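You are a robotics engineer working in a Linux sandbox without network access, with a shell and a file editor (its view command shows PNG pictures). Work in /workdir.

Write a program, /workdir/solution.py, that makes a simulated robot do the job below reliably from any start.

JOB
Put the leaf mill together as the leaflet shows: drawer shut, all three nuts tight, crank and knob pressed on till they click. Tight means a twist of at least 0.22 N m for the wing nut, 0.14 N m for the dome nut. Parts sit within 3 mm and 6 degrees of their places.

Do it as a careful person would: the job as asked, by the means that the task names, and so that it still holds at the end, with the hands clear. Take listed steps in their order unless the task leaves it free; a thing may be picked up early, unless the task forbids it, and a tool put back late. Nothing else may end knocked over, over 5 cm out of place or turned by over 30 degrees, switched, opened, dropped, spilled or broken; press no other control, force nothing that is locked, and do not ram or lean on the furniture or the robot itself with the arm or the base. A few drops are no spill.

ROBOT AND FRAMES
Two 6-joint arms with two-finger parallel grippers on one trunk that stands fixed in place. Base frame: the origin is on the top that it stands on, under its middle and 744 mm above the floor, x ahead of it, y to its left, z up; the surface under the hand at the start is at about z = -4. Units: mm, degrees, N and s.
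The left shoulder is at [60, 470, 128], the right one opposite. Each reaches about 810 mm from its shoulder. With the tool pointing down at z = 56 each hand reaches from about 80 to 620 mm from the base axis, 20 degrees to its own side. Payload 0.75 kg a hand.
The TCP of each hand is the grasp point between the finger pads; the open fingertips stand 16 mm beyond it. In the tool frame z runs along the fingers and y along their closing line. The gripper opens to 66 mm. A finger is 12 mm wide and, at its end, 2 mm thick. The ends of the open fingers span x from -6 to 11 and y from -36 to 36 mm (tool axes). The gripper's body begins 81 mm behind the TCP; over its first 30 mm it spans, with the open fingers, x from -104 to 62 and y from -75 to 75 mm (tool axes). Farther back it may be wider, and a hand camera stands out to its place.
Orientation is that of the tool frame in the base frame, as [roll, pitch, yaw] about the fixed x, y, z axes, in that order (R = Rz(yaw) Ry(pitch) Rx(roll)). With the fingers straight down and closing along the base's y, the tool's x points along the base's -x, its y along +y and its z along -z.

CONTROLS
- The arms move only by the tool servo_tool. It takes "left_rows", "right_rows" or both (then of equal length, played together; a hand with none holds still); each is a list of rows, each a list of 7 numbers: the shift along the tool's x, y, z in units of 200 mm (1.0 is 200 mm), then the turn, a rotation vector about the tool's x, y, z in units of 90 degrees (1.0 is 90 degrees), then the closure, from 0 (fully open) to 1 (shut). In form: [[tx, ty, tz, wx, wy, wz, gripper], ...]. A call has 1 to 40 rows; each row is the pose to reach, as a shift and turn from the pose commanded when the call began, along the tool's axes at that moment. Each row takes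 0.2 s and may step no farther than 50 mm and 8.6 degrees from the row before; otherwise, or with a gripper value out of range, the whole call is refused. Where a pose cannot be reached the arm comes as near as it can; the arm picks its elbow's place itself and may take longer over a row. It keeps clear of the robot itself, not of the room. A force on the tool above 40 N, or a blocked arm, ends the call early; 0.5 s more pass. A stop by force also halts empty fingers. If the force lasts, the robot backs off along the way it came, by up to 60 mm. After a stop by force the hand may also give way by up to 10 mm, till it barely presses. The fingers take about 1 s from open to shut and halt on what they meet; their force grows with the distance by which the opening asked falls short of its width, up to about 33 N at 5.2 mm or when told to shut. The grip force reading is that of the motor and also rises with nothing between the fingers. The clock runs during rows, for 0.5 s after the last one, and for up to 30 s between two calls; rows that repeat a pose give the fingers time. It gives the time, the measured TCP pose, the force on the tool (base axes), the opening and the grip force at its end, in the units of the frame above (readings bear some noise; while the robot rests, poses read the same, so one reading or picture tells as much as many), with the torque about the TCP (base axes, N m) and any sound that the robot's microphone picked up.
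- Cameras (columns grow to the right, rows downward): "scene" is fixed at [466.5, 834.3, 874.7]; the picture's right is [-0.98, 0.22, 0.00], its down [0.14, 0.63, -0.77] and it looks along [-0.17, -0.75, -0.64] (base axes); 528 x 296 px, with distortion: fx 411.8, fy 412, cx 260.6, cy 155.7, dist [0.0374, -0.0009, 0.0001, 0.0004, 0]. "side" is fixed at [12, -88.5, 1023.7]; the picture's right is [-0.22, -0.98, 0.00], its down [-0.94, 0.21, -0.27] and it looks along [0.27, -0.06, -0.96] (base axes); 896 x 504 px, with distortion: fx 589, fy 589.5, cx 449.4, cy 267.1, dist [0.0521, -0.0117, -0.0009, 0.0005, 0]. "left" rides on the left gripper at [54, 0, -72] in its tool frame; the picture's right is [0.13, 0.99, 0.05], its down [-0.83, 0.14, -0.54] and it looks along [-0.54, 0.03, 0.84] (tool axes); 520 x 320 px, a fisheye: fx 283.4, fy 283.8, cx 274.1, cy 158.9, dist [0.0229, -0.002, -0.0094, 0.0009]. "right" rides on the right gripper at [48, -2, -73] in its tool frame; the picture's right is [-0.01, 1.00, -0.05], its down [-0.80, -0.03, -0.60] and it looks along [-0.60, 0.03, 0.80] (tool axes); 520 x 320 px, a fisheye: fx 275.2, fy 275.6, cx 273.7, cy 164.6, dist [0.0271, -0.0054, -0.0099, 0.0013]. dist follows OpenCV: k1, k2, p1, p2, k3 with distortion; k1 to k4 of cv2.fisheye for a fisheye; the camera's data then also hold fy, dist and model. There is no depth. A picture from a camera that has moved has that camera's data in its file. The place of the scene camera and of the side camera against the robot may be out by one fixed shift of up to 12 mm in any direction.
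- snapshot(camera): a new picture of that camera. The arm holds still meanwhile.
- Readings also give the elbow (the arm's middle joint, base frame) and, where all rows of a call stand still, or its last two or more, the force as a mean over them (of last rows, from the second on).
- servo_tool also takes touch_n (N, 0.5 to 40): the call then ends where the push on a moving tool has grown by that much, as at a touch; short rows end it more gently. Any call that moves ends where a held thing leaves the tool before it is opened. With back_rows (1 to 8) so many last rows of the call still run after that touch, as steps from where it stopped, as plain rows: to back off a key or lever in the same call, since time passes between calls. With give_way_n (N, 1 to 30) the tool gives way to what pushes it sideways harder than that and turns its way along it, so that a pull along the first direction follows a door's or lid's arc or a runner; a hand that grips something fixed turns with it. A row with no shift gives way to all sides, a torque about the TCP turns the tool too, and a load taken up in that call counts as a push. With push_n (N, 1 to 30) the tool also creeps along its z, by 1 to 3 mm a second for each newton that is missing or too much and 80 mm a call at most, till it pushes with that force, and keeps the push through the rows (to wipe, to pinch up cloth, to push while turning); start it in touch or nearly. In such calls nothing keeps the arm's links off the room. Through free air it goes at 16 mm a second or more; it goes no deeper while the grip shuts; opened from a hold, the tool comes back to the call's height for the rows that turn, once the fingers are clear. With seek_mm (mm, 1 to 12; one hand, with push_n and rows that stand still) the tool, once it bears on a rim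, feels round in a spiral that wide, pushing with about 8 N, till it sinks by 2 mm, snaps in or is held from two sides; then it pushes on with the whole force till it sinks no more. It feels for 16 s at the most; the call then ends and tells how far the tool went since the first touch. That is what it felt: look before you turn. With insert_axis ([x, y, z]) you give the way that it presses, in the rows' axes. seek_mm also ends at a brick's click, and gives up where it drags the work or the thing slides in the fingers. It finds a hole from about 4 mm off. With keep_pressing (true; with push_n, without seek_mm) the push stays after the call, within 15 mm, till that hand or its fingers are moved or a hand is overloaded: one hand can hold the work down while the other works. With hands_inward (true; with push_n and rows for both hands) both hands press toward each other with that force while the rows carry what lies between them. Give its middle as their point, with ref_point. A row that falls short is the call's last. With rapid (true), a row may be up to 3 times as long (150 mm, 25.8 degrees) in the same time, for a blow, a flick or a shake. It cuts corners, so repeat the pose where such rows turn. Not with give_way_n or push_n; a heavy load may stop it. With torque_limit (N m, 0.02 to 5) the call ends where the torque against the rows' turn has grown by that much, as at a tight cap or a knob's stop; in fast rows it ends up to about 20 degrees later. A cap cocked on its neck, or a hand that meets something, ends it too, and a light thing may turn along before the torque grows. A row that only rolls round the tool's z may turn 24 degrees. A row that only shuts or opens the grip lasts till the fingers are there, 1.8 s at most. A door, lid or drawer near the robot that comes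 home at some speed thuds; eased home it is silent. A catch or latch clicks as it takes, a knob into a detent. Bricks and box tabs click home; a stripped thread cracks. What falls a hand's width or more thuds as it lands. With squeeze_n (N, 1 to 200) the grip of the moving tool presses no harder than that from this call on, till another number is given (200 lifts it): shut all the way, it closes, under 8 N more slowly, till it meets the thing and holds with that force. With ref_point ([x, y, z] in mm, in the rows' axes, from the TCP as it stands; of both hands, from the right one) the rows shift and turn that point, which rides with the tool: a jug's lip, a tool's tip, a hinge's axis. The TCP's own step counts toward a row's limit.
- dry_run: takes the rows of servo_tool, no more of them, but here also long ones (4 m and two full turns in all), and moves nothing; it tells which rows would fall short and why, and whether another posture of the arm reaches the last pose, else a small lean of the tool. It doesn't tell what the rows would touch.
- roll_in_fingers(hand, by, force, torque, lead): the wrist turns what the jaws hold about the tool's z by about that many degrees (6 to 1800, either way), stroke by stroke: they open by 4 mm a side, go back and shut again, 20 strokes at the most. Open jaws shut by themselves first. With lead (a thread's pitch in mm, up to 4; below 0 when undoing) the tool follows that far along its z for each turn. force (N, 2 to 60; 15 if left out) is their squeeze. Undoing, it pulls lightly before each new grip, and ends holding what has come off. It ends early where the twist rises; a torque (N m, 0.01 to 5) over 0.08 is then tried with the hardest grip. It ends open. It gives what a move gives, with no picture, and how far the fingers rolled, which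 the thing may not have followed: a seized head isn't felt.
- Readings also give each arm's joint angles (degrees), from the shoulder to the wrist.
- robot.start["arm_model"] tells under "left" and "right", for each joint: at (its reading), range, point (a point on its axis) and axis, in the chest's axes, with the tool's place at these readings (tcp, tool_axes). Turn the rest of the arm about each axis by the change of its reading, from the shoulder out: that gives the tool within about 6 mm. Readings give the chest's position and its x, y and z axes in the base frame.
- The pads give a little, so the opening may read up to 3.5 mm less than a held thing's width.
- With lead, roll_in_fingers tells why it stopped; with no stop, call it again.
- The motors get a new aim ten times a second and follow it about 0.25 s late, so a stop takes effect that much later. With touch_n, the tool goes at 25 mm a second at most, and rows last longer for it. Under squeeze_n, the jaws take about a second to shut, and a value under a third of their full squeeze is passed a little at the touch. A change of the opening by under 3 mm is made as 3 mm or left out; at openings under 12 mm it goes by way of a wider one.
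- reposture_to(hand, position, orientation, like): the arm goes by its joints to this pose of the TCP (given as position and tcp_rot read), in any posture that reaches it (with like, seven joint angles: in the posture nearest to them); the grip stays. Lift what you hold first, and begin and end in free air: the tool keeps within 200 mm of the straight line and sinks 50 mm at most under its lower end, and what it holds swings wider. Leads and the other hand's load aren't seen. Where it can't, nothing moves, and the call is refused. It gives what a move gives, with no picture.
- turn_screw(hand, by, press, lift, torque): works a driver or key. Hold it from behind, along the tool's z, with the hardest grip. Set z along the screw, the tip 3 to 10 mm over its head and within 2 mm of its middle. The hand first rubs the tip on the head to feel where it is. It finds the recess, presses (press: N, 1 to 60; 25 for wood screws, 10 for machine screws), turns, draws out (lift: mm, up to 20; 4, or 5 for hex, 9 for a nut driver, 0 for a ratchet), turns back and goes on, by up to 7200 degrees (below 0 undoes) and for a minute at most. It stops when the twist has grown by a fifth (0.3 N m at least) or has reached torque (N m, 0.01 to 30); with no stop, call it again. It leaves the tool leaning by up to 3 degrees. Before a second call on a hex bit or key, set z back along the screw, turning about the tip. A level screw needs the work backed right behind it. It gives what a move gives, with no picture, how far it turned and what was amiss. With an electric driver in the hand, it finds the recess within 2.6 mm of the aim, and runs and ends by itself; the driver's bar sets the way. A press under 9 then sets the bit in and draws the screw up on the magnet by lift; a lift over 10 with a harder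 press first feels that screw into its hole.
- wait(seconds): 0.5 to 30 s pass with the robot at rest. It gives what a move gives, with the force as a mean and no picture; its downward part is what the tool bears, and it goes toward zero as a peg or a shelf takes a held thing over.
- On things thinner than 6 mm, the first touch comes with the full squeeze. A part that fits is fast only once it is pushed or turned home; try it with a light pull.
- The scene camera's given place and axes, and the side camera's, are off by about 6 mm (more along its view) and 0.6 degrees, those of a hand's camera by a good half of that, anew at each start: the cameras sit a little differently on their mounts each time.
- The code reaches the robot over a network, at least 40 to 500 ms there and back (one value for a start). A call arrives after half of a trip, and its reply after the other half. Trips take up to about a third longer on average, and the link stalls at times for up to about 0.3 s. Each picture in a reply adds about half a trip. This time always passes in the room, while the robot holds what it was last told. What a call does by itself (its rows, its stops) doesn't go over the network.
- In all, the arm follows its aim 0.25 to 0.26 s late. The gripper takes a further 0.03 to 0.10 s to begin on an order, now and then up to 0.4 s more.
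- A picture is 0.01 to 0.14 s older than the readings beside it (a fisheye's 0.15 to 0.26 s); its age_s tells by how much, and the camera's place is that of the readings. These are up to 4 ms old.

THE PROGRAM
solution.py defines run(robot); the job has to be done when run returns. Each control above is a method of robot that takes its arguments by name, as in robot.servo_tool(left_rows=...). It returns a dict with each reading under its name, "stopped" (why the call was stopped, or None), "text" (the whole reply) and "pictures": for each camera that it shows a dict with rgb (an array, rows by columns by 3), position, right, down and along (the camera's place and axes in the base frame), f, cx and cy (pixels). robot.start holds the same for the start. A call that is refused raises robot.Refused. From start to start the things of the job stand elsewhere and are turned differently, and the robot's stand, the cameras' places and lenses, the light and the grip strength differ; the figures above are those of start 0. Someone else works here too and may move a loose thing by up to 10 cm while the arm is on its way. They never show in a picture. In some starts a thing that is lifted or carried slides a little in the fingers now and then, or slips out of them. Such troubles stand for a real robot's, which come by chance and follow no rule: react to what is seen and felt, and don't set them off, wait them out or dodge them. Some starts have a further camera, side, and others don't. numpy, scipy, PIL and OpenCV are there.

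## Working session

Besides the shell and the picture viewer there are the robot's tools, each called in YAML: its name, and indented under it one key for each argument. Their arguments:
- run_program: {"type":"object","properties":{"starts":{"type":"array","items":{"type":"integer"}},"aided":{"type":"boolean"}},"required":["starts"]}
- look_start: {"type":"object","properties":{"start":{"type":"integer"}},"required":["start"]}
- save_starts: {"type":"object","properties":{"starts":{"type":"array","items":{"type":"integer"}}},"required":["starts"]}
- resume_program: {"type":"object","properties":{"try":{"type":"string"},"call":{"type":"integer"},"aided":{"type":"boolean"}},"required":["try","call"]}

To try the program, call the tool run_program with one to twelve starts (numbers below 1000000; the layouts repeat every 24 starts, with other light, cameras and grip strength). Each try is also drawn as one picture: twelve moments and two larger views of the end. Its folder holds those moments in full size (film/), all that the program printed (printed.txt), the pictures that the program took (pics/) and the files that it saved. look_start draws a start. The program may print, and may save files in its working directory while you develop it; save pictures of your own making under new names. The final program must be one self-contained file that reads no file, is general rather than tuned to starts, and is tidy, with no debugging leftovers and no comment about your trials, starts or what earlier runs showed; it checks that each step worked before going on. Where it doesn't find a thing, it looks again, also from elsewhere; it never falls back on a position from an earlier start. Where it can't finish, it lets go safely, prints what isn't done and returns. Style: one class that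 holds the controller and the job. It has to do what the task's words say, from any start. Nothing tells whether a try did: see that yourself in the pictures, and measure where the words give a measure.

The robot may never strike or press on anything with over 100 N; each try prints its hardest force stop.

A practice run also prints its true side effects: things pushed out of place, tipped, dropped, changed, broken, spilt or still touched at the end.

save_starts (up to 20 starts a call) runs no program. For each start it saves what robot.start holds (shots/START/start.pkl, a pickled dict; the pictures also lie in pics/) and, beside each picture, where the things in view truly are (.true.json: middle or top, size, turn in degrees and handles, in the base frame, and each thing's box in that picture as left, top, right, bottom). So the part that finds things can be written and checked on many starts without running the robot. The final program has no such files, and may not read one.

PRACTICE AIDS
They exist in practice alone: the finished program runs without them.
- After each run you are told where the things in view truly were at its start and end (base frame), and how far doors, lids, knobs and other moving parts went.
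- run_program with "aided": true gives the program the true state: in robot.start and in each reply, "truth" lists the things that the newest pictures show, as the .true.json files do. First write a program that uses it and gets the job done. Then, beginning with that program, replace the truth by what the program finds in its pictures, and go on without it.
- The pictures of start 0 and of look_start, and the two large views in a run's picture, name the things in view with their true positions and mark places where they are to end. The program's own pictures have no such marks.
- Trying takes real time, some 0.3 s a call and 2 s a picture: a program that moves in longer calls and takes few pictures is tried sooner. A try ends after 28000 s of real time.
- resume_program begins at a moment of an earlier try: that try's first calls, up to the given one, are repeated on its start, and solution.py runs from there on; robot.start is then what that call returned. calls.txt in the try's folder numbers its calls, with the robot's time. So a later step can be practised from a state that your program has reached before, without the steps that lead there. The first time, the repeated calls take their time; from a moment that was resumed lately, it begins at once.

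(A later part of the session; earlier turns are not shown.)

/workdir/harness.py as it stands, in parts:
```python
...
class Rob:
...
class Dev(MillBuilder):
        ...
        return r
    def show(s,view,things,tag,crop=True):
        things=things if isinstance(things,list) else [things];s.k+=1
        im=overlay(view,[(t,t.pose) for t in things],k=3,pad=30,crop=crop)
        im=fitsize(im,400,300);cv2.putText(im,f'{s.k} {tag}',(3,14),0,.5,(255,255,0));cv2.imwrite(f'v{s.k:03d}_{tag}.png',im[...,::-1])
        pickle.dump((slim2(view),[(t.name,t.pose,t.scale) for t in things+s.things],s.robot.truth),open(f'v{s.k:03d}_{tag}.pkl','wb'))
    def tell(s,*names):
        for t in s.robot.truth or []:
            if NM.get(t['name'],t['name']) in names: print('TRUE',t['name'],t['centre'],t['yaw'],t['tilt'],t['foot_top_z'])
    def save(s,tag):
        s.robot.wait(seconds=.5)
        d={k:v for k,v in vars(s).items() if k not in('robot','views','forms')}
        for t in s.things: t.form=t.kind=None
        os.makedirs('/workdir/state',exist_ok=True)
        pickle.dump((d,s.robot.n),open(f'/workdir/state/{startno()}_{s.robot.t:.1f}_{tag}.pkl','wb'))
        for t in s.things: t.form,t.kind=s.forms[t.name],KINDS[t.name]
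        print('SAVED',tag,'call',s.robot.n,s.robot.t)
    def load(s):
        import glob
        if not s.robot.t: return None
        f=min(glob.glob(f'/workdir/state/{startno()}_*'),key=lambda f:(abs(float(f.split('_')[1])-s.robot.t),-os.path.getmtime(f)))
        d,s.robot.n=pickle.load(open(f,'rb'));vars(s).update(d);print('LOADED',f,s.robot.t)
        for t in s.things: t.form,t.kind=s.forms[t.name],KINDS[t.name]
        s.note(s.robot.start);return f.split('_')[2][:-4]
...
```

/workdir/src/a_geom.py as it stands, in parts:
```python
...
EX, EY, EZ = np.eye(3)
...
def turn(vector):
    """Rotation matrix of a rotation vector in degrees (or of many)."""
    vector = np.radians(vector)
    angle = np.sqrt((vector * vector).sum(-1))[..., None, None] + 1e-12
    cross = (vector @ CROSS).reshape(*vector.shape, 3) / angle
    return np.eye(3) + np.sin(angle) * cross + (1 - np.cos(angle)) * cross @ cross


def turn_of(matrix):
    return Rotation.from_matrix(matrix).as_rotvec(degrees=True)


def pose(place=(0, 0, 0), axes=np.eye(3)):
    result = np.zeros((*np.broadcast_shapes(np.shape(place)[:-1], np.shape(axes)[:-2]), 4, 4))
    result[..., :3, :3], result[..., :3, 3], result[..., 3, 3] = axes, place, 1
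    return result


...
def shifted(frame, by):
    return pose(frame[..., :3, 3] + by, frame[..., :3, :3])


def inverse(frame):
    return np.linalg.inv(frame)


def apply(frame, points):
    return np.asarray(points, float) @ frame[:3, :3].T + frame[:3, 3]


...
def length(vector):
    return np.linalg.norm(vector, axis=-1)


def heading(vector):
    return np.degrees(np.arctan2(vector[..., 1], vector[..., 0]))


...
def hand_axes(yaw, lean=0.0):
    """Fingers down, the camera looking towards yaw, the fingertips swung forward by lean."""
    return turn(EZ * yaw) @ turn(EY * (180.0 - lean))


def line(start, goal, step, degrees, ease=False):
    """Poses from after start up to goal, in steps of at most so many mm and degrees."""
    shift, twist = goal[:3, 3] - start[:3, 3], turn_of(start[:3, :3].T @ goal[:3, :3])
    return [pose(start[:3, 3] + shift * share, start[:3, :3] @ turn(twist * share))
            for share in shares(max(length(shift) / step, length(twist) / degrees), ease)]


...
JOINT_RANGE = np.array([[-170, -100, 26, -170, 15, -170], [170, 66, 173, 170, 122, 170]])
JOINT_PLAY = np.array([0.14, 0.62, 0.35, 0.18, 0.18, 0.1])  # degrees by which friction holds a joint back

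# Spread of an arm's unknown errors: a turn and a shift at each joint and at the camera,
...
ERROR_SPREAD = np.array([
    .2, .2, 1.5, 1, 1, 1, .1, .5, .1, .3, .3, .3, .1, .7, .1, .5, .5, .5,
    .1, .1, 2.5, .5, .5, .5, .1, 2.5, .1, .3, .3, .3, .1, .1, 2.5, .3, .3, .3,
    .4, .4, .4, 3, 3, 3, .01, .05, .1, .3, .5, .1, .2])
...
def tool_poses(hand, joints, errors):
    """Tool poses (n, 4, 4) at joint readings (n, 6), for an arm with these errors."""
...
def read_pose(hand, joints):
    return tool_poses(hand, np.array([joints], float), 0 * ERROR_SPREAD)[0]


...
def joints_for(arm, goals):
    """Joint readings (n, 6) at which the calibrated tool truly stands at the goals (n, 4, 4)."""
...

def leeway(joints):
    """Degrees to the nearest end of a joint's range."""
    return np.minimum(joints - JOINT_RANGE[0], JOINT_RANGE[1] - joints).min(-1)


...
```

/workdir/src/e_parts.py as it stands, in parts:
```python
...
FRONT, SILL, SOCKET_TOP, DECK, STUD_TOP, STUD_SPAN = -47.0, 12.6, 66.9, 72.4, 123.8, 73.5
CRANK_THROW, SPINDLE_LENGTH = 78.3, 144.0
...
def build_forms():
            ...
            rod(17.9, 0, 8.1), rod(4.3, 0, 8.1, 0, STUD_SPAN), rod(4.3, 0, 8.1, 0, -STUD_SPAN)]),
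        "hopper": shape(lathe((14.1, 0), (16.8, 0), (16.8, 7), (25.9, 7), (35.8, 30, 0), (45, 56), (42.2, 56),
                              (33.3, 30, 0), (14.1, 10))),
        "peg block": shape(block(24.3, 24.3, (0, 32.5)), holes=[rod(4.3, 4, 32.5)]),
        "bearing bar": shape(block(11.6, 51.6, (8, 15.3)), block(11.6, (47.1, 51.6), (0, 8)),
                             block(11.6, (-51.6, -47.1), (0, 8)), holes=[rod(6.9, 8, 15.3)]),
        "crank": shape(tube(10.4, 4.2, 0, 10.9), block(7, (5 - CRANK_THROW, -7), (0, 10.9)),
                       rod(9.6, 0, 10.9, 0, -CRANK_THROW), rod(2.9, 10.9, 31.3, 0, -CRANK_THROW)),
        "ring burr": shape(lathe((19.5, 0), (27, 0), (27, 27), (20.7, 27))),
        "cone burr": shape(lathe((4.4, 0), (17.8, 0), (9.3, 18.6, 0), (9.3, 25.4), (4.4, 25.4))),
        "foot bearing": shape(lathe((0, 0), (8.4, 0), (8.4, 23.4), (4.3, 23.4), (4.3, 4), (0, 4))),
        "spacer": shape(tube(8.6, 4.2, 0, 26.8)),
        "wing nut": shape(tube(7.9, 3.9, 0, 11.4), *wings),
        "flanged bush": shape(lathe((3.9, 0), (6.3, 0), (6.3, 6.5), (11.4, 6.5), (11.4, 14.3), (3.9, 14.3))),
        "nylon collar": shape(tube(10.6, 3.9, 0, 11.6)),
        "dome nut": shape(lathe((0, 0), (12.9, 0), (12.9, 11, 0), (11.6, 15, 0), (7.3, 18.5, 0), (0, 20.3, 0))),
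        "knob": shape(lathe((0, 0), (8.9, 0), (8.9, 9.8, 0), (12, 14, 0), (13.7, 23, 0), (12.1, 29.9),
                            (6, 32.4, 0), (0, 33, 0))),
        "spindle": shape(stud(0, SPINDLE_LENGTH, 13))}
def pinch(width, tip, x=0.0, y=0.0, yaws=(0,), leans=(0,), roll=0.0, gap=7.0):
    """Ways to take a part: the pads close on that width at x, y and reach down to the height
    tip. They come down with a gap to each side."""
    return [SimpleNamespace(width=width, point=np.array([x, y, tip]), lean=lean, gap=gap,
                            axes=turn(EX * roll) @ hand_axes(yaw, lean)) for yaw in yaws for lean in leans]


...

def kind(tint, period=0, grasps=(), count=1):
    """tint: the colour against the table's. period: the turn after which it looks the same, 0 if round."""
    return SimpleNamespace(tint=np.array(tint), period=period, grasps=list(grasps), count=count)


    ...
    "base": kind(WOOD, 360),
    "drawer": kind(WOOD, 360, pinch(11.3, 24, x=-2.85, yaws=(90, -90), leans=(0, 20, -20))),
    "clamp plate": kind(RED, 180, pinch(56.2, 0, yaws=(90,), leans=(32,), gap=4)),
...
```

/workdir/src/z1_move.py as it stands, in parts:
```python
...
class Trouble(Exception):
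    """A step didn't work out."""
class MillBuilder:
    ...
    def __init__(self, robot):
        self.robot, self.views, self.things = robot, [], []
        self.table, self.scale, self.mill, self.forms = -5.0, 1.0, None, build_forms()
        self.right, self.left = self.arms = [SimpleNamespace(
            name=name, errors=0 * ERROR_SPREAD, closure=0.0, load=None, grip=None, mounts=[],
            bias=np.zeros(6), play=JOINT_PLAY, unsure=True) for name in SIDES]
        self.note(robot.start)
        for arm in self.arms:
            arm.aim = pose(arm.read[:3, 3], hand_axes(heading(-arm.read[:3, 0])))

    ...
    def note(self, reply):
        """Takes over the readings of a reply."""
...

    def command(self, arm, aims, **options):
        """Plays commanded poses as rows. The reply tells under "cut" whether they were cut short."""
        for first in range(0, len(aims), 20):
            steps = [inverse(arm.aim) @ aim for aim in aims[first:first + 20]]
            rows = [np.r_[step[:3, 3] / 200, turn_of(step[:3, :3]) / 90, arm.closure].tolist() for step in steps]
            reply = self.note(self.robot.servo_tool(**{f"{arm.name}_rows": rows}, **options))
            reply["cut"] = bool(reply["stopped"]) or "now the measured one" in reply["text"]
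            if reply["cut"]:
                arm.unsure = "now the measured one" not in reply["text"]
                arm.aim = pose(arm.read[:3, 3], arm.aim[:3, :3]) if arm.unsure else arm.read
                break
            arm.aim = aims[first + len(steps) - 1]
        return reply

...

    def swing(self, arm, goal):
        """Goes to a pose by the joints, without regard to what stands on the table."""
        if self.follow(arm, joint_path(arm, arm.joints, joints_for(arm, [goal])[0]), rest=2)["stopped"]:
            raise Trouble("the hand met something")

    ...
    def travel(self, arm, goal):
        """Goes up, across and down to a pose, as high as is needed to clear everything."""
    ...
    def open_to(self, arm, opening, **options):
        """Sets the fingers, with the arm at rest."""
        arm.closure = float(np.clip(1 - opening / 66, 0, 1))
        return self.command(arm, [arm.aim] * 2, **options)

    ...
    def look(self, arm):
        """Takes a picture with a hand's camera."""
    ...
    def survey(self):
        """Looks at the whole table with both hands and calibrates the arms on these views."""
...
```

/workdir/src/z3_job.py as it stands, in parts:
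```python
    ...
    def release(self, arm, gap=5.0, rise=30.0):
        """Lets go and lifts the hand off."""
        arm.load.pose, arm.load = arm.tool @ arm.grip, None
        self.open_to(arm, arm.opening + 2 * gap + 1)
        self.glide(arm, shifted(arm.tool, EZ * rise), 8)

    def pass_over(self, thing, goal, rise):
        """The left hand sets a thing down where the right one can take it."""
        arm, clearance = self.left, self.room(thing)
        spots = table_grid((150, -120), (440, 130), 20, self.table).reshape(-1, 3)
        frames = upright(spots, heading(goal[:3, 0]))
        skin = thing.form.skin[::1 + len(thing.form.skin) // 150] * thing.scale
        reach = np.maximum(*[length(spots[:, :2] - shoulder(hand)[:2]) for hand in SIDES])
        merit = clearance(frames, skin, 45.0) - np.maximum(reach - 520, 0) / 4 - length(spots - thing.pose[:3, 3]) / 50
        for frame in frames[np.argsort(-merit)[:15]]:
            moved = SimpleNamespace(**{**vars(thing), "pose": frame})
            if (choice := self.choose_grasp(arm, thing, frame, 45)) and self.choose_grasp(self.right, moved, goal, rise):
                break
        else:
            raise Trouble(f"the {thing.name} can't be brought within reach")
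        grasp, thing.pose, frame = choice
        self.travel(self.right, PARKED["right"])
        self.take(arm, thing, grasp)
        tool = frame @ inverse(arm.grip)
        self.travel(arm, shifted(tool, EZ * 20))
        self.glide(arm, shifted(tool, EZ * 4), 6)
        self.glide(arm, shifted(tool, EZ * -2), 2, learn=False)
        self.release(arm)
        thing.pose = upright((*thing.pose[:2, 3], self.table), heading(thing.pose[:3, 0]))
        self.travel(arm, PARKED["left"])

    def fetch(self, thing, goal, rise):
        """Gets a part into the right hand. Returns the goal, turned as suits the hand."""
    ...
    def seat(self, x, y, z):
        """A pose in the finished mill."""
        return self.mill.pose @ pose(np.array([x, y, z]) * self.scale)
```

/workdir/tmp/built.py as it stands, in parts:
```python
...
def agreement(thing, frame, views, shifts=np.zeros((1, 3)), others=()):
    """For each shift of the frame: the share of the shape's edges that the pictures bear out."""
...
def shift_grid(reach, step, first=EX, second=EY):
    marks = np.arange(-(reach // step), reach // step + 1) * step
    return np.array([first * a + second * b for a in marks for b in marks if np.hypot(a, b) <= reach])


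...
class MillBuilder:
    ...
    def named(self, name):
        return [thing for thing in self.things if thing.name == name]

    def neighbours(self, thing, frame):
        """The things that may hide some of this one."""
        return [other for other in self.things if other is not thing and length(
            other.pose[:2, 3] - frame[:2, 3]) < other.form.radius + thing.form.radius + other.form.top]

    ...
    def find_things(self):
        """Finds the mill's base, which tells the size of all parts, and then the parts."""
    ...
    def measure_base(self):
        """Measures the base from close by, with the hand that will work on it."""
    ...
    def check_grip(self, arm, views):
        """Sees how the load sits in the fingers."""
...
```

```bash
cd /workdir
python3 - <<'E'
p='src/a_geom.py';s=open(p).read()
s=s.replace('''JOINT_PLAY = np.array([0.14, 0.62, 0.35, 0.18, 0.18, 0.1])  # degrees by which friction holds a joint back
''','''JOINT_GIVE = np.array([0.7, 0.19, 0.23, 0.6, 0.5, 7.0])  # degrees for each N m
''')
s=s.replace('''def leeway(joints):''','''def joint_torques(hand, joints, force, at):
    """The torques (N m) with which a point of the tool exerts a force."""
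    points = tool_poses(hand, joints + np.eye(7, 6) * 0.01, 0 * ERROR_SPREAD)[:, :3] @ np.append(at, 1)
    return (points[:6] - points[6]) @ force / np.radians(10)


def joint_lag(joints, way):
    """Degrees by which weight and friction keep the joints from their aims, as they turn this way."""
    _, lift, elbow, roll, bend, _ = np.radians(joints)
    fore = np.sin(lift + elbow) + 0.25 * np.sin(lift + elbow + bend * np.cos(roll))
    whole = fore + 1.3 * np.sin(lift + 0.2)
    return way * [0.14, 0.1 + 0.39 * whole, 0.38, 0.15, 0.19, 0.15] - [0, 0.59 * whole, 0.42 * fore, 0, 0, 0]


def leeway(joints):''')
open(p,'w').write(s)
p='src/z1_move.py';s=open(p).read()
a=s.index('    def command(');b=s.index('    def swing(')
s=s[:a]+'''    def lose_aim(self, arm, reply):
        """Estimates the commanded pose after the robot has changed it by itself."""
        torques = joint_torques(arm.name, arm.joints, -arm.force, 0 * EZ)
        pressed = read_pose(arm.name, arm.joints + joint_lag(arm.joints, np.zeros(6)) + torques * JOINT_GIVE)
        arm.aim, arm.landings = arm.read if "now the measured one" in reply["text"] else pressed, 0

    def command(self, arm, aims, **options):
        """Plays commanded poses as rows. The reply tells under "cut" whether they were cut short."""
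        for first in range(0, len(aims), 20):
            steps = [inverse(arm.aim) @ aim for aim in aims[first:first + 20]]
            rows = [np.r_[step[:3, 3] / 200, turn_of(step[:3, :3]) / 90, arm.closure].tolist() for step in steps]
            reply = self.note(self.robot.servo_tool(**{f"{arm.name}_rows": rows}, **options))
            reply["cut"] = bool(reply["stopped"]) or "now the measured one" in reply["text"] or "push_n" in options
            if reply["cut"]:
                self.lose_aim(arm, reply)
                break
            arm.aim = aims[first + len(steps) - 1]
        return reply

    def follow(self, arm, path, push=None, **options):
        """Leads the joints' readings along a path, each aimed ahead by its lag. In free air, the
        landing corrects what is known of the commanded pose. In touch, push is the force to build up."""
        aims, last, way = [arm.aim], arm.joints, np.zeros(6)
        weight = arm.load.kind.weight * self.scale ** 3 if arm.load else 0.0
        for count, joints in enumerate(path, 1):
            way, last = np.clip(way + (joints - last) / 0.08, -1, 1), joints
            give = JOINT_GIVE * joint_torques(arm.name, joints, EZ * weight, PAD) if weight else 0
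            pressed = 0 if push is None else JOINT_GIVE * joint_torques(arm.name, joints, push * count / len(path), PAD)
            lag = joint_lag(joints, np.clip(way + pressed / 0.15, -1, 1)) + give + pressed
            aims += line(aims[-1], read_pose(arm.name, joints + lag), 48, 8.3)
        reply = self.command(arm, aims[1:] + aims[-1:] * 2, **options)
        if push is None and not reply["cut"]:
            arm.landings += 1
            miss = inverse(read_pose(arm.name, last)) @ arm.read
            gain = max(0.3, 1 / arm.landings) * min(1, (2 + 8 / arm.landings) / length(miss[:3, 3]))
            arm.aim = arm.aim @ pose(miss[:3, 3] * gain, turn(turn_of(miss[:3, :3]) * gain))
            print("      miss", arm.read[:3, :3] @ miss[:3, 3])
        return reply

    def glide(self, arm, goal, step=10.0, **options):
        """Moves the tool along a straight line, by step mm a row."""
        path = joints_for(arm, line(arm.tool, goal, step, max(2, step / 3), ease=True))
        if leeway(path).min() < -3:
            raise Trouble("a pose is out of reach")
        return self.follow(arm, path, **options)

    def settle(self, arm, goal, within=0.6):
        """Brings the tool to a pose in free air, trying again where it lands off."""
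        for _ in range(5):
            if self.glide(arm, goal, 6)["stopped"]:
                raise Trouble("the hand met something")
            if length((goal[:3, 3] - arm.tool[:3, 3]) * [1, 1, 0.4]) < within:
                return
            if arm.force[2] > 10 and arm.tool[2, 3] > goal[2, 3] + 3:
                raise Trouble("the hand came down on something")

'''+s[b:]
s=s.replace('''mounts=[],
            bias=np.zeros(6), play=JOINT_PLAY, unsure=True) for''','''mounts=[]) for''')
s=s.replace('''            arm.aim = pose(arm.read[:3, 3], hand_axes(heading(-arm.read[:3, 0])))''','''            self.lose_aim(arm, robot.start)''')
s=s.replace(', rest=2','')
open(p,'w').write(s)
p='src/e_parts.py';s=open(p).read()
s=s.replace('grasps=(), count=1):','grasps=(), count=1, weight=0.0):').replace('count=count)','count=count, weight=weight)')
s=s.replace('pinch(11.3, 24, x=-2.85, yaws=(90, -90), leans=(0, 20, -20)))','[grasp for y in (-17, 17) for grasp in pinch(11.3, 22, -2.85, y, (90, -90), (0, 20, -20))])')
open(p,'w').write(s)
p='src/z3_job.py';s=open(p).read()
s=s.replace('learn=False','push=0 * EZ')
s+='''
    # ------------------------------------------------------------ the steps

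    def lower(self, frame, step=4.0, force=0.0):
        """Moves the right hand's load straight to a pose, in touch. Returns how far it stays above."""
        arm = self.right
        self.glide(arm, frame @ inverse(arm.grip), step, push=-EZ * force)
        d=inverse(frame)@arm.tool@arm.grip;print('   off',d[:3,3]@frame[:3,:3].T,turn_of(d[:3,:3]))
        return (arm.tool @ arm.grip - frame)[2, 3]

    def press(self, arm, force, tool=None):
        """Presses with a force where the tool stands."""
        self.follow(arm, joints_for(arm, [arm.tool if tool is None else tool] * 5), push=force)

    def find_spindle(self, views):
        """Sees how the spindle leans in its foot bearing."""
        spindle = self.named("spindle")[0]
        foot, others = pose(spindle.pose[:3, 3]), self.neighbours(spindle, spindle.pose)
        frames = foot @ pose(axes=turn(shift_grid(5.6, 0.4)))
        frame = frames[np.argmax([agreement(spindle, frame, views, others=others)[0] for frame in frames[:]])]
        old = spindle.pose
        spindle.pose, quality = fit(spindle, frame, views, [0.3, 0.3, 0.3, 1, 1, 0], others, about=foot)
        print("spindle", round(quality, 2), "tip", apply(spindle.pose, EZ * SPINDLE_LENGTH * self.scale) - self.seat(0, 0, 206.4)[:3, 3],
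              "moved", apply(spindle.pose - old, EZ * SPINDLE_LENGTH * self.scale))

    def fit_drawer(self):
        arm, drawer = self.right, self.named("drawer")[0]
        mouth = self.fetch(drawer, self.seat(FRONT - 88, 0, SILL + 2), 40)
        self.travel(arm, shifted(mouth @ inverse(arm.grip), EZ * 20))
        self.check_grip(arm, [view := self.look(arm)])
        self.show(view, [drawer, self.mill], "hover")
        self.settle(arm, mouth @ inverse(arm.grip))
        for depth in (16, 55):
            self.lower(mouth @ pose(EX * depth))
        self.release(arm, 4, 50)
        depth = apply(inverse(self.mill.pose), drawer.pose[:3, 3])[0] / self.scale
        axes = self.mill.pose[:3, :3] @ hand_axes(0, 15)
        start, end = (pose(self.seat(x - 21, 0, SILL + 17)[:3, 3] - axes @ PAD, axes) for x in (depth, FRONT))
        arm.closure = 0.5
        self.travel(arm, shifted(start, EZ * 40))
        self.settle(arm, start, 1.5)
        self.open_to(arm, 0)
        self.glide(arm, end, 4, push=0 * EZ)
        print('  tip', (arm.tool - end)[:3, 3])
        for force in (8, 16, 25):
            self.press(arm, self.mill.pose[:3, 0] * force, end)
            print('  tip', (arm.tool - end)[:3, 3])
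        self.press(arm, 0 * EZ)
        self.open_to(arm, 33)
        self.glide(arm, shifted(arm.tool, EZ * 60 - EX * 15))
        drawer.pose = self.seat(FRONT, 0, SILL)
        self.show(self.look(arm), [drawer], "shut")

    def mount(self, thing, height, gates=(), force=3.0, y=0.0, threaded=False):
        arm, spindle = self.right, self.named("spindle")[0]
        tip = apply(spindle.pose, EZ * SPINDLE_LENGTH * self.scale)
        goal = self.seat(0, y, height)
        ways = [tip - goal[:3, 3]] * threaded + [EZ * (gate - height) * self.scale for gate in gates]
        goal = self.fetch(thing, goal, ways[0][2] + 12)
        self.travel(arm, shifted(goal, ways[0] + EZ * 12) @ inverse(arm.grip))
        self.check_grip(arm, [view := self.look(arm)])
        self.show(view, [thing, self.mill], "hover")
        self.settle(arm, shifted(goal, ways[0] + EZ * 3) @ inverse(arm.grip))
        for way in ways:
            if way is not ways[0]:
                self.lower(shifted(goal, way + EZ * 3), 6)
            for attempt in range(6):
                if self.lower(shifted(goal, way - EZ * min(5, way[2])), 2) < 2.5:
                    break
                print("STUCK", thing.name, attempt)
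                self.settle(arm, shifted(goal, way + EZ * 3 + turn(EZ * 144 * attempt) @ EX * (attempt > 0)) @ inverse(arm.grip))
            else:
                raise Trouble(f"the {thing.name} doesn't go on")
            if length(way[:2]) > 1:
                self.lower(shifted(goal, EZ * (way[2] - 9)), 3)
        self.lower(goal, 5)
        for f in sorted({3, force / 2, force}):
            self.press(arm, -EZ * f, goal @ inverse(arm.grip))
            print("   pressed", f, (arm.tool @ arm.grip - goal)[:3, 3])
        self.press(arm, 0 * EZ)
        self.release(arm, 4, ways[0][2] + 15)
        thing.pose = pose((*goal[:2, 3], thing.pose[2, 3]), goal[:3, :3])
        views = [self.look(arm)]
        if threaded or thing is spindle:
            views = []
            for yaw in (10, 100):
                axes = hand_axes(yaw, 15)
                self.travel(arm, pose(self.seat(0, 0, 206)[:3, 3] - axes @ [-25, 0, 35], axes))
                views.append(self.look(arm))
            self.find_spindle(views)
        for view in views:
            self.show(view, [thing, spindle] if threaded else [thing], "done")
'''
open(p,'w').write(s)
p='harness.py';s=open(p).read()
a=s.index('    def command(');b=s.index('    def show(');s=s[:a]+s[b:]
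s=s.replace("print('TRUE',t['name'],t['centre'],t['yaw'],t['tilt'],t['foot_top_z'])","print('TRUE',t['name'],t['centre'],t['yaw'],t['tilt'],t['foot_top_z'],'mill z',(np.array(t['foot_top_z'])-s.z0)/s.scale)")
s=s.replace("        if not s.robot.t: return None","        if not s.robot.t: s.z0=np.median([t['foot_top_z'][0] for t in s.robot.truth or [{'foot_top_z':[0]}]]);return None")
open(p,'w').write(s)
E
cat > solution.py <<'E'
import sys; sys.path.insert(0,'/workdir')
from harness import *
def run(robot):
    sys.stdout=open('log.txt','w',buffering=1)
    m=Dev(Rob(robot));tag=m.load();a=m.right;N=m.named
    steps=[('found',lambda:(print('cal',m.survey(),m.table),m.find_things(),m.measure_base())),
      ('drawer',m.fit_drawer),
      ('foot bearing',lambda:m.mount(N('foot bearing')[0],58.7,[SOCKET_TOP],24)),
      ('spindle',lambda:m.mount(N('spindle')[0],62.4,[82.1],12)),
      ('cone burr',lambda:m.mount(N('cone burr')[0],82.1,[],12,threaded=True)),
      ('ring burr',lambda:m.mount(N('ring burr')[0],DECK,[76.4],8,threaded=True)),
      ('spacer',lambda:m.mount(N('spacer')[0],DECK,[STUD_TOP],6,y=STUD_SPAN)),
      ('spacer2',lambda:m.mount(N('spacer')[1],DECK,[STUD_TOP],6,y=-STUD_SPAN))]
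    try:
        for n,f in steps[[s[0] for s in steps].index(tag)+1 if tag else 0:]:
            print('STEP',n);f();m.tell(n.strip('2'),'spindle');m.save(n)
    except Exception: traceback.print_exc(file=sys.stdout)
E
rm state/*; cat > lg.sh <<'E'
#!/bin/bash
# lg.sh RUN from to [grep -v pattern]
sed -n "/STEP $2/,/STEP ${3:-ZZZ}/p" runs/$1/log.txt | grep -v "${4:-ZZZ}" | grep -v '^  File\|\^^' | cut -c1-${W:-170}
E
chmod +x lg.sh
```

```text
(no output)
```

run_program:
  starts: [0,4,6]
  aided: true

```text
start 0: the program ran to its end; ended at 454 s after 198 calls; force stops 4, the hardest at 59 N; side effects: none; picture: runs/020_start0/film.png
truly, at the start (base frame, mm): powder drawer middle [238.0, 19.0, 18.0], turned -107.0 degrees; foot bearing middle [217.0, -342.0, 8.0], turned -85.0 degrees; spindle middle [562.0, -411.0, 71.0], turned -37.0 degrees; cone burr middle [330.0, -315.0, 9.0], turned -87.0 degrees; ring burr middle [299.0, -501.0, 10.0], turned -97.0 degrees; spacer middle [309.0, 192.0, 10.0], turned -84.0 degrees; spacer middle [304.0, 134.0, 10.0], turned -126.0 degrees; clamp plate middle [472.0, -94.0, 12.0], turned 67.0 degrees; copper hopper middle [429.0, 93.0, 24.0], turned -77.0 degrees; bearing bar middle [383.0, -300.0, 4.0], turned -106.0 degrees; flanged bush middle [188.0, -257.0, 3.0], turned -118.0 degrees; nylon collar middle [197.0, -169.0, 2.0], turned -99.0 degrees; wing nut middle [349.0, 131.0, 6.0], turned -80.0 degrees; wing nut middle [399.0, 193.0, 6.0], turned -73.0 degrees; crank middle [453.0, -365.0, 12.0], turned -118.0 degrees; dome nut middle [281.0, -381.0, 6.0], turned -93.0 degrees
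truly, at the end (base frame, mm): powder drawer middle [331.0, -130.0, 30.0], turned -90.0 degrees; foot bearing middle [349.0, -128.0, 67.0], turned -91.0 degrees; spindle middle [345.0, -107.0, 127.0], turned 50.0 degrees; cone burr middle [347.0, -120.0, 90.0], turned 7.0 degrees; ring burr middle [299.0, -501.0, 10.0], turned -97.0 degrees; spacer middle [309.0, 192.0, 10.0], turned -84.0 degrees; spacer middle [304.0, 134.0, 10.0], turned -126.0 degrees; clamp plate middle [472.0, -94.0, 12.0], turned 67.0 degrees; copper hopper middle [429.0, 93.0, 24.0], turned -77.0 degrees; bearing bar middle [383.0, -300.0, 4.0], turned -106.0 degrees; flanged bush middle [188.0, -257.0, 3.0], turned -118.0 degrees; nylon collar middle [197.0, -169.0, 2.0], turned -99.0 degrees; wing nut middle [349.0, 131.0, 6.0], turned -80.0 degrees; wing nut middle [399.0, 193.0, 6.0], turned -73.0 degrees; crank middle [453.0, -365.0, 12.0], turned -118.0 degrees; dome nut middle [281.0, -381.0, 6.0], turned -93.0 degrees

start 4: the program ran to its end; ended at 255 s after 101 calls; force stops 1, the hardest at 52 N; side effects: mill drawer is still touched; picture: runs/020_start4/film.png
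truly, at the start (base frame, mm): powder drawer middle [259.0, 21.0, 19.0], turned -95.0 degrees; foot bearing middle [240.0, -254.0, 8.0], turned -118.0 degrees; spindle middle [505.0, -469.0, 75.0], turned 105.0 degrees; cone burr middle [145.0, -230.0, 9.0], turned -41.0 degrees; ring burr middle [212.0, -445.0, 10.0], turned -101.0 degrees; spacer middle [160.0, 55.0, 10.0], turned -90.0 degrees; spacer middle [122.0, 176.0, 10.0], turned -108.0 degrees; clamp plate middle [454.0, -141.0, 11.0], turned 74.0 degrees; copper hopper middle [398.0, 52.0, 25.0], turned -101.0 degrees; bearing bar middle [358.0, -316.0, 4.0], turned -79.0 degrees; flanged bush middle [294.0, 178.0, 4.0], turned -91.0 degrees; nylon collar middle [237.0, -191.0, 2.0], turned -81.0 degrees; wing nut middle [239.0, -324.0, 7.0], turned -157.0 degrees; wing nut middle [330.0, 165.0, 7.0], turned -72.0 degrees; crank middle [469.0, -335.0, 12.0], turned -86.0 degrees; dome nut middle [310.0, -394.0, 6.0], turned -106.0 degrees
truly, at the end (base frame, mm): powder drawer middle [233.0, -137.0, 30.0], turned -114.0 degrees; foot bearing middle [240.0, -254.0, 8.0], turned -118.0 degrees; spindle middle [505.0, -469.0, 75.0], turned 105.0 degrees; cone burr middle [145.0, -230.0, 9.0], turned -41.0 degrees; ring burr middle [212.0, -445.0, 10.0], turned -101.0 degrees; spacer middle [160.0, 55.0, 10.0], turned -90.0 degrees; spacer middle [122.0, 176.0, 10.0], turned -108.0 degrees; clamp plate middle [454.0, -141.0, 11.0], turned 74.0 degrees; copper hopper middle [398.0, 52.0, 25.0], turned -101.0 degrees; bearing bar middle [358.0, -316.0, 4.0], turned -79.0 degrees; flanged bush middle [294.0, 178.0, 4.0], turned -91.0 degrees; nylon collar middle [237.0, -190.0, 2.0], turned -82.0 degrees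; wing nut middle [239.0, -324.0, 7.0], turned -157.0 degrees; wing nut middle [330.0, 165.0, 7.0], turned -72.0 degrees; crank middle [469.0, -335.0, 12.0], turned -86.0 degrees; dome nut middle [310.0, -394.0, 6.0], turned -106.0 degrees

start 6: the program ran to its end; ended at 448 s after 208 calls; force stops 0; side effects: none; picture: runs/020_start6/film.png
truly, at the start (base frame, mm): powder drawer middle [218.0, 38.0, 17.0], turned -134.0 degrees; foot bearing middle [271.0, -301.0, 7.0], turned -112.0 degrees; spindle middle [571.0, -329.0, 71.0], turned 43.0 degrees; cone burr middle [191.0, -238.0, 7.0], turned -101.0 degrees; ring burr middle [201.0, -398.0, 8.0], turned -66.0 degrees; spacer middle [292.0, 237.0, 8.0], turned -78.0 degrees; spacer middle [336.0, 258.0, 8.0], turned -96.0 degrees; clamp plate middle [453.0, -82.0, 12.0], turned -79.0 degrees; copper hopper middle [444.0, 153.0, 23.0], turned -71.0 degrees; bearing bar middle [387.0, -287.0, 3.0], turned -85.0 degrees; flanged bush middle [233.0, -146.0, 2.0], turned -63.0 degrees; nylon collar middle [267.0, -244.0, 1.0], turned -65.0 degrees; wing nut middle [180.0, 144.0, 5.0], turned -58.0 degrees; wing nut middle [330.0, 143.0, 5.0], turned -97.0 degrees; crank middle [476.0, -271.0, 10.0], turned -103.0 degrees; dome nut middle [283.0, -414.0, 5.0], turned -98.0 degrees
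truly, at the end (base frame, mm): powder drawer middle [319.0, -84.0, 29.0], turned -89.0 degrees; foot bearing middle [338.0, -85.0, 65.0], turned -110.0 degrees; spindle middle [341.0, -83.0, 129.0], turned -53.0 degrees; cone burr middle [339.0, -84.0, 89.0], turned -85.0 degrees; ring burr middle [201.0, -398.0, 8.0], turned -66.0 degrees; spacer middle [292.0, 237.0, 8.0], turned -78.0 degrees; spacer middle [336.0, 258.0, 8.0], turned -96.0 degrees; clamp plate middle [453.0, -82.0, 12.0], turned -79.0 degrees; copper hopper middle [444.0, 153.0, 23.0], turned -71.0 degrees; bearing bar middle [387.0, -287.0, 3.0], turned -85.0 degrees; flanged bush middle [233.0, -146.0, 2.0], turned -63.0 degrees; nylon collar middle [267.0, -244.0, 1.0], turned -65.0 degrees; wing nut middle [180.0, 144.0, 5.0], turned -58.0 degrees; wing nut middle [330.0, 143.0, 5.0], turned -97.0 degrees; crank middle [476.0, -271.0, 10.0], turned -103.0 degrees; dome nut middle [283.0, -414.0, 5.0], turned -98.0 degrees
```

```bash
cd /workdir && cat > lg.sh <<'E'
#!/bin/bash
# lg.sh RUN from to [grep -v pattern]   compact log
sed -n "/STEP $2/,/STEP ${3:-ZZZ}/p" runs/$1/log.txt | grep -v "${4:-ZZZ}" | grep -v '^  File\|\^^\|^    [a-z].*(\| wait ' | sed -E 's/^  (#[0-9]+) [0-9]+s ([rl]) [0-9]+ +\[[^]]*\] \[[^]]*\] F/\1\2 F/; s/, /,/g; s/\[ +/[/g; s/  +/ /g; s/ Tz -?0.0[0-4]? / /' | cut -c1-${W:-170} | awk '{ if ($0 ~ /^ ?(miss|off|pressed|tip)/) printf " %s", $0; else printf "\n%s", $0 }'; echo
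E
./lg.sh 020_start6 drawer; ./lg.sh 020_start4 drawer
```

```text
STEP drawer
grasp drawer right 23.461570531972942
#82r F [-0.2,-0.7,1.0] o 24.7 0.0 
#83r F [0.4,-0.2,0.3] o 24.7 0.1   miss [-0.01 0.76 -1.62]
refit drawer 0.55 [-1.2 2.39 0. ]
#85r F [0.2,0.2,1.4] o 24.7 0.1   miss [0.28 -0.06 0.59]
#86r F [0.6,0.9,1.7] o 24.7 0.2   miss [0.08 0.14 -1.11]
#87r F [-0.3,-0.2,1.9] o 11.8 33.3 
width drawer 11.8 11.228208463109477
#88r F [0.1,1.8,-1.7] o 11.8 32.8   miss [-0.13 0.57 -1.55]
grip drawer 0.39 [1.04 -0.94 -0.46] [1.41 0.28 0.11]
#90r F [-0.1,0.7,1.4] o 11.8 33.2 
#91r F [0.3,-0.2,0.9] o 11.8 32.6   miss [0.22 0.14 0.8 ]
grip drawer 0.39 [0.41 -0.86 -0.44] [1.1 0.54 -0.21]
#93r F [-0.5,0.4,2.5] o 11.8 32.8   miss [-0.4 0.94 0.91]
#94r F [1.2,3.3,-1.1] o 11.8 32.5   miss [-0.3 -0.86 -0.19]
#95r F [-0.6,-2.6,-0.8] o 11.8 33.2   miss [0.9 0.34 -0.28]
#96r F [0.1,-0.2,-0.5] o 11.8 32.6   miss [-0. -0.56 -0.18]
#97r F [-1.6,-2.1,-0.3] o 11.8 33.2   off [-0.24 0.45 0.55] [-0. 0.05 -0.04]
#98r F [-2.6,-4.1,1.3] Tz -0.11 o 11.8 32.7   off [-1.51 0.35 0.22] [-0.06 0.11 -0.04]
#99r F [-1.3,-1.7,0.5] o 20.5 0.1 
#100r F [1.0,0.4,-2.9] o 20.5 0.0   miss [-0.02 -0.1 0.86]
#101r F [0.7,0.1,1.3] o 32.7 0.0 
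#102r F [-0.4,-0.2,1.3] o 32.7 0.1   miss [-0.58 0.16 -1.33]
#103r F [1.3,1.0,1.8] Tz -0.06 o 32.7 0.0   miss [-0.9 -0.1 0.25]
#104r F [-0.3,0.4,4.4] o 16.0 32.9 
#105r F [-4.9,-6.6,6.0] o 16.0 32.6   tip [-2.42 0.58 1.82]
#106r F [-9.8,-5.6,4.8] o 16.0 33.6   tip [0.82 0.8 2.53]
#107r F [-17.5,-5.8,3.2] Tz 0.07 o 16.0 33.0   tip [0.72 1.1 2.64]
#108r F [-20.7,-4.7,-0.6] o 16.0 33.1   tip [3.04 1.62 2.66]
#109r F [1.5,0.9,-0.4] o 16.0 33.1 
#110r F [-0.5,1.5,-0.6] o 33.1 0.0 
#111r F [0.3,1.2,-2.2] o 33.1 0.1   miss [0.05 1.05 0.59]
TRUE powder drawer [319.0,-84.0,29.0] -89.0 0 [7.0,51.0] mill z [12.08 56.36]
TRUE spindle [571.0,-329.0,71.0] 43.0 0 [-1.0,142.0] mill z [4.03 147.94]
SAVED drawer call 113 252.3
STEP foot bearing
grasp foot bearing right 18.514110937960172
#114r F [-0.1,0.3,1.0] o 27.0 0.0   miss [-0.13 -0.49 0.32]
refit foot bearing 0.78 [-1.17 -0.87 -0. ]
#116r F [-0.3,-0.5,0.7] o 27.0 0.1   miss [0.29 -0.46 0.47]
#117r F [-0.5,0.1,1.9] o 27.0 0.0   miss [-0.7 -0.58 1.53]
#118r F [-1.5,-1.7,0.2] o 27.0 0.1   miss [0.38 1.13 1.43]
#119r F [0.2,0.2,0.1] o 27.0 0.1   miss [-0.21 0.23 -0.17]
#120r F [-1.6,-0.5,6.8] o 16.3 33.2 
width foot bearing 16.3 16.693265679667185
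#121r F [0.1,1.4,-1.7] o 16.3 33.2   miss [1.78 -0.14 -1.05]
grip foot bearing 0.53 [0.7 0.09 -0.01] [0.32 -0.3 0. ]
#123r F [0.3,0.8,1.7] o 16.3 32.6 
#124r F [0.3,0.2,0.2] o 16.3 32.9   miss [-0.35 1.01 -0.19]
grip foot bearing 0.5 [0.03 -0. -0.02] [0.15 -0.63 0. ]
#126r F [-0.6,1.0,0.5] o 16.3 33.0   miss [-0.36 -1.15 -1.42]
#127r F [-2.0,-4.0,-0.6] o 16.3 32.9   miss [-0.26 0.35 -0.62]
#128r F [0.2,0.4,6.6] o 16.3 33.2   off [-0.4 0.08 2.25] [-0.15 -0.09 -0.17]
#129r F [-3.6,-2.7,13.0] o 16.3 32.8   off [-0.4 0.08 5.09] [-0.15 -0.09 -0.17]
#130r F [-4.1,-3.5,14.8] o 16.3 33.2   pressed 3 [-0.33 0.06 5.1 ]
#131r F [-1.4,-1.8,19.8] o 16.3 33.4   pressed 12.0 [-0.46 0.09 5. ]
#132r F [0.6,1.1,21.7] Tz -0.06 o 16.3 32.8   pressed 24 [-1.08 -0.82 -2.86]
#133r F [3.6,5.8,1.5] Tz -0.05 o 16.3 32.9 
#134r F [1.3,1.6,1.0] o 25.1 0.0 
#135r F [0.2,1.0,-2.8] o 25.1 0.1   miss [0.43 -0.34 -0.22]
TRUE foot bearing [338.0,-85.0,65.0] -110.0 0 [53.0,77.0] mill z [58.37 82.52]
TRUE spindle [571.0,-329.0,71.0] 43.0 0 [-1.0,142.0] mill z [4.03 147.94]
SAVED foot bearing call 137 293.8
STEP spindle
grasp spindle right 15.814078967069785
#138r F [-4.2,-1.6,-1.6] o 21.3 0.0 
#139r F [-4.1,0.2,-1.4] o 21.3 0.1   miss [0.06 -1.38 0.03]
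refit peg block 0.59 [-0.32 -0.35 0. ]
#141r F [6.2,1.9,1.0] o 21.3 0.0   miss [0.27 0.83 2.94]
#142r F [-0.9,0.1,0.5] o 21.3 0.1   miss [-0.16 0.73 -1.32]
#143r F [5.3,1.6,0.3] o 21.3 0.1   miss [0.25 0.23 0.28]
#144r F [3.9,2.6,-1.4] o 6.5 33.1 
width spindle 6.5 6.955527366527994
#145r F [-1.0,-0.2,-0.2] o 6.5 32.7   miss [0.5 0.14 0.23]
grip spindle 0.37 [-0.57 0.43 0.01] [-0.09 0.2 -0. ]
#147r F [2.8,4.4,0.9] o 6.5 33.4 
#148r F [2.2,5.3,0.5] o 6.5 32.7   miss [0.36 -0.35 0.47]
grip spindle 0.46 [0.81 -0.47 -0.01] [0.02 -0.18 0. ]
#150r F [-0.4,-0.1,0.8] Tz 0.05 o 6.5 33.0   miss [-0.51 -0.17 0.18]
#151r F [1.6,2.0,0.2] o 6.5 33.3   off [0.01 -0.1 0.77] [-0.09 0.08 -0.02]
#152r F [1.1,0.8,-1.0] o 6.5 33.7   off [-0.72 -0.37 1.73] [0.01 0.18 -0.02]
#153r F [-1.1,-1.9,7.2] o 6.5 32.9   pressed 3 [0.12 0.65 0.85]
#154r F [-1.6,-1.3,9.9] o 6.5 32.9   pressed 6.0 [0.34 0.88 0.85]
#155r F [-1.3,-0.8,15.8] o 6.5 32.9   pressed 12 [0.06 0.32 0.84]
#156r F [-1.8,-1.2,-2.1] o 6.5 33.1 
#157r F [0.1,-0.3,-1.2] o 15.6 0.0 
#158r F [-2.5,-2.7,-1.5] o 15.6 0.1   miss [-0.15 0.11 -0.57]
#160r F [2.0,2.7,0.9] o 15.6 0.1   miss [-0.88 -0.04 1.71]
#162r F [1.3,1.1,1.0] o 15.6 0.0   miss [0.08 0.09 -0.82]
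spindle 0.45 tip [3.82 2.31 1.15] moved [3.82 2.31 -0.19]
TRUE spindle [340.0,-84.0,129.0] -53.0 2 [57.0,201.0] mill z [62.4 207.32]
SAVED spindle call 164 348.1
STEP cone burr
grasp cone burr right 19.346276432284572
#165r F [-0.2,1.3,1.7] Tz -0.05 o 32.7 0.1 
#166r F [0.0,-0.1,1.2] Tz -0.05 o 32.7 0.1   miss [0.82 -0.81 -1.15]
refit cone burr 0.47 [-0.87 -1.75 0. ]
#168r F [-0.4,0.6,0.9] Tz -0.08 o 32.7 0.1   miss [-0.38 0.54 -0.7 ]
#169r F [-0.3,0.3,1.3] Tz -0.1 o 32.7 0.1   miss [-0.76 0.51 0.37]
#170r F [0.8,-1.0,-0.1] o 32.7 0.1   miss [-0.56 -0.08 -0.43]
#171r F [-1.5,-1.7,3.4] o 17.5 33.1 
width cone burr 17.5 18.481829859631528
#172r F [0.6,1.2,-1.9] Tz 0.08 o 17.5 32.8   miss [0.43 0.73 0.39]
grip cone burr 0.4 [1.09 0.26 0.07] [-0.07 -0.14 0. ]
#174r F [-1.4,-2.4,-2.7] o 17.5 32.7 
#175r F [-0.5,-0.1,0.8] o 17.5 33.1   miss [-1.22 0.39 -1.45]
grip cone burr 0.41 [0.03 0.1 0.01] [-0.14 0.08 0. ]
#177r F [1.6,3.1,0.2] o 17.5 32.9   miss [-0.23 -0.24 -0.79]
#178r F [-0.2,0.4,0.6] o 17.5 32.9   off [0.82 -1.33 -0.04] [-0.02 -0.03 -0.31]
#179r F [1.3,2.0,0.3] o 17.5 32.8   off [0.38 0.44 0.53] [-0.09 0.07 -0.15]
#180r F [0.2,0.0,0.5] o 17.5 33.2 
#181r F [-0.5,0.1,1.0] o 17.5 33.0   off [-0.46 -0.41 1.48] [-0.04 0.12 -0.12]
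#182r F [-0.6,-1.3,6.6] o 17.5 32.9   pressed 3 [-0.22 -0.19 1. ]
#183r F [-1.0,-2.4,10.3] o 17.5 32.9   pressed 6.0 [-0.22 -0.19 1. ]
#184r F [-0.6,-0.7,15.0] Tz -0.05 o 17.5 33.5   pressed 12 [-0.03 -0.34 1.1 ]
#185r F [-1.9,-0.4,4.5] o 17.5 33.6 
#186r F [-0.8,-0.7,-0.5] o 26.6 0.2 
#187r F [-0.4,1.1,-1.0] o 26.6 0.0 
#188r F [0.1,0.1,-2.4] o 26.6 0.1   miss [-0.9 0.82 2.53]
#190r F [1.2,3.2,1.1] o 26.6 0.1   miss [-0.28 0.07 0.91]
#192r F [1.0,0.7,1.2] o 26.6 0.2   miss [0.79 0.59 -1.02]
spindle 0.47 tip [6.33 4.42 0.98] moved [2.51 2.11 -0.17]
TRUE spindle [341.0,-83.0,129.0] -53.0 3 [57.0,201.0] mill z [62.4 207.32]
TRUE cone burr [339.0,-84.0,89.0] -85.0 1 [76.0,102.0] mill z [81.52 107.68]
SAVED cone burr call 194 411.3
STEP ring burr
grasp ring burr right 11.437647226426758
#195r F [0.0,-0.3,1.9] Tz 0.06 o 63.5 0.1 
#196r F [0.6,-0.1,0.4] o 63.5 0.2   miss [-0.63 -0.19 19.72]
refit ring burr 0.72 [-1.34 -1.84 -0. ]
#198r F [0.5,-0.6,1.6] Tz 0.09 o 63.5 0.0   miss [-0.33 0.74 38.57]
#199r F [0.3,-0.6,1.3] Tz 0.08 o 63.5 0.0   miss [0.86 1.08 37.66]
#200r F [-0.3,-0.6,0.9] Tz 0.09 o 63.5 0.0   miss [0.41 0.51 37.67]
#201r F [-0.2,0.1,1.6] Tz 0.07 o 63.5 0.1   miss [-0.59 0.7 38.06]
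#202r F [-0.1,-0.2,2.0] Tz 0.06 o 63.5 0.1   miss [0.66 0.64 37.76]
#203r F [-0.1,-0.7,2.0] Tz 0.08 o 63.5 0.1   miss [-1.13 0.49 58.28]
#204r F [-0.3,0.0,1.3] Tz 0.05 o 63.5 0.0   miss [-0.91 1.58 58.07]
#205r F [0.2,-0.2,2.1] Tz 0.06 o 63.5 0.1   miss [-1.31 1.39 58.36]
#206r F [1.3,0.2,1.0] Tz 0.09 o 63.5 0.0   miss [-1.05 1.38 57.07]
#207r F [0.3,0.5,1.0] Tz 0.07 o 63.5 0.1   miss [-0.51 0.88 56.67]
#208r F [1.9,-1.0,0.2] o 0.0 26.3 
width ring burr 0.0 53.65692539893024
Traceback (most recent call last):
lib.Trouble: the ring burr is not between the fingers

STEP drawer
grasp drawer right 23.722945651131834
#82r F [-1.8,-5.9,-2.1] o 25.9 0.0 
#83r F [-0.2,0.9,2.0] o 25.9 0.0   miss [-0.7 1.06 -1.1 ]
refit drawer 0.58 [-1.12 -0.16 0. ]
#85r F [-0.3,0.4,1.0] o 25.9 0.1   miss [0.27 0.23 1.49]
#86r F [0.0,0.6,0.7] o 25.9 0.1   miss [0.12 -0.05 0.11]
#87r F [-0.5,-2.8,2.4] o 12.2 29.5 
width drawer 12.2 11.729842418388673
#88r F [-0.3,0.5,-2.8] o 12.2 30.3   miss [-0.44 -0.32 -2.6 ]
grip drawer 0.5 [-0.03 -0.72 -0.27] [1.28 0.07 -0.02]
#90r F [-0.1,0.6,0.2] o 12.2 30.1 
#91r F [-0.3,0.5,0.6] o 12.2 29.8   miss [0.1 -0.18 0.51]
grip drawer 0.47 [-1.44 -0. 0. ] [0.17 -0.03 -0.22]
#93r F [-0.3,0.3,0.5] o 12.2 29.8   miss [0.42 -0.78 0.65]
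#94r F [0.9,-0.4,0.5] o 12.2 29.9   miss [-0.07 -0.08 -0.15]
#95r F [-7.0,-2.9,0.4] Tz -0.33 o 12.2 30.6   off [-10.72 2.15 -1.04] [-0.2 0.38 -0.27]
#96r F [-16.4,4.9,0.5] Tz -0.66 o 14.4 29.5   off [-39.45 17.47 0.62] [0.54 1.69 -0.21]
#97r F [-11.8,4.0,-0.7] Tz -0.31 o 24.8 4.3 
#98r F [-0.4,1.4,-0.9] Tz -0.08 o 23.4 0.0   miss [-0.29 0.07 -1.03]
#99r F [0.4,0.7,1.1] o 33.5 0.0 
#100r F [0.3,0.7,1.9] Tz -0.06 o 33.5 0.0   miss [0.48 -0.37 0.35]
#101r F [-1.0,-1.4,5.6] o 33.5 0.0 ['stopped in row 9 (right hand): the force on the tool passed its limit at 52 N (the readings are from after the stop); the commanded p
Traceback (most recent call last):
lib.Trouble: the hand met something
```

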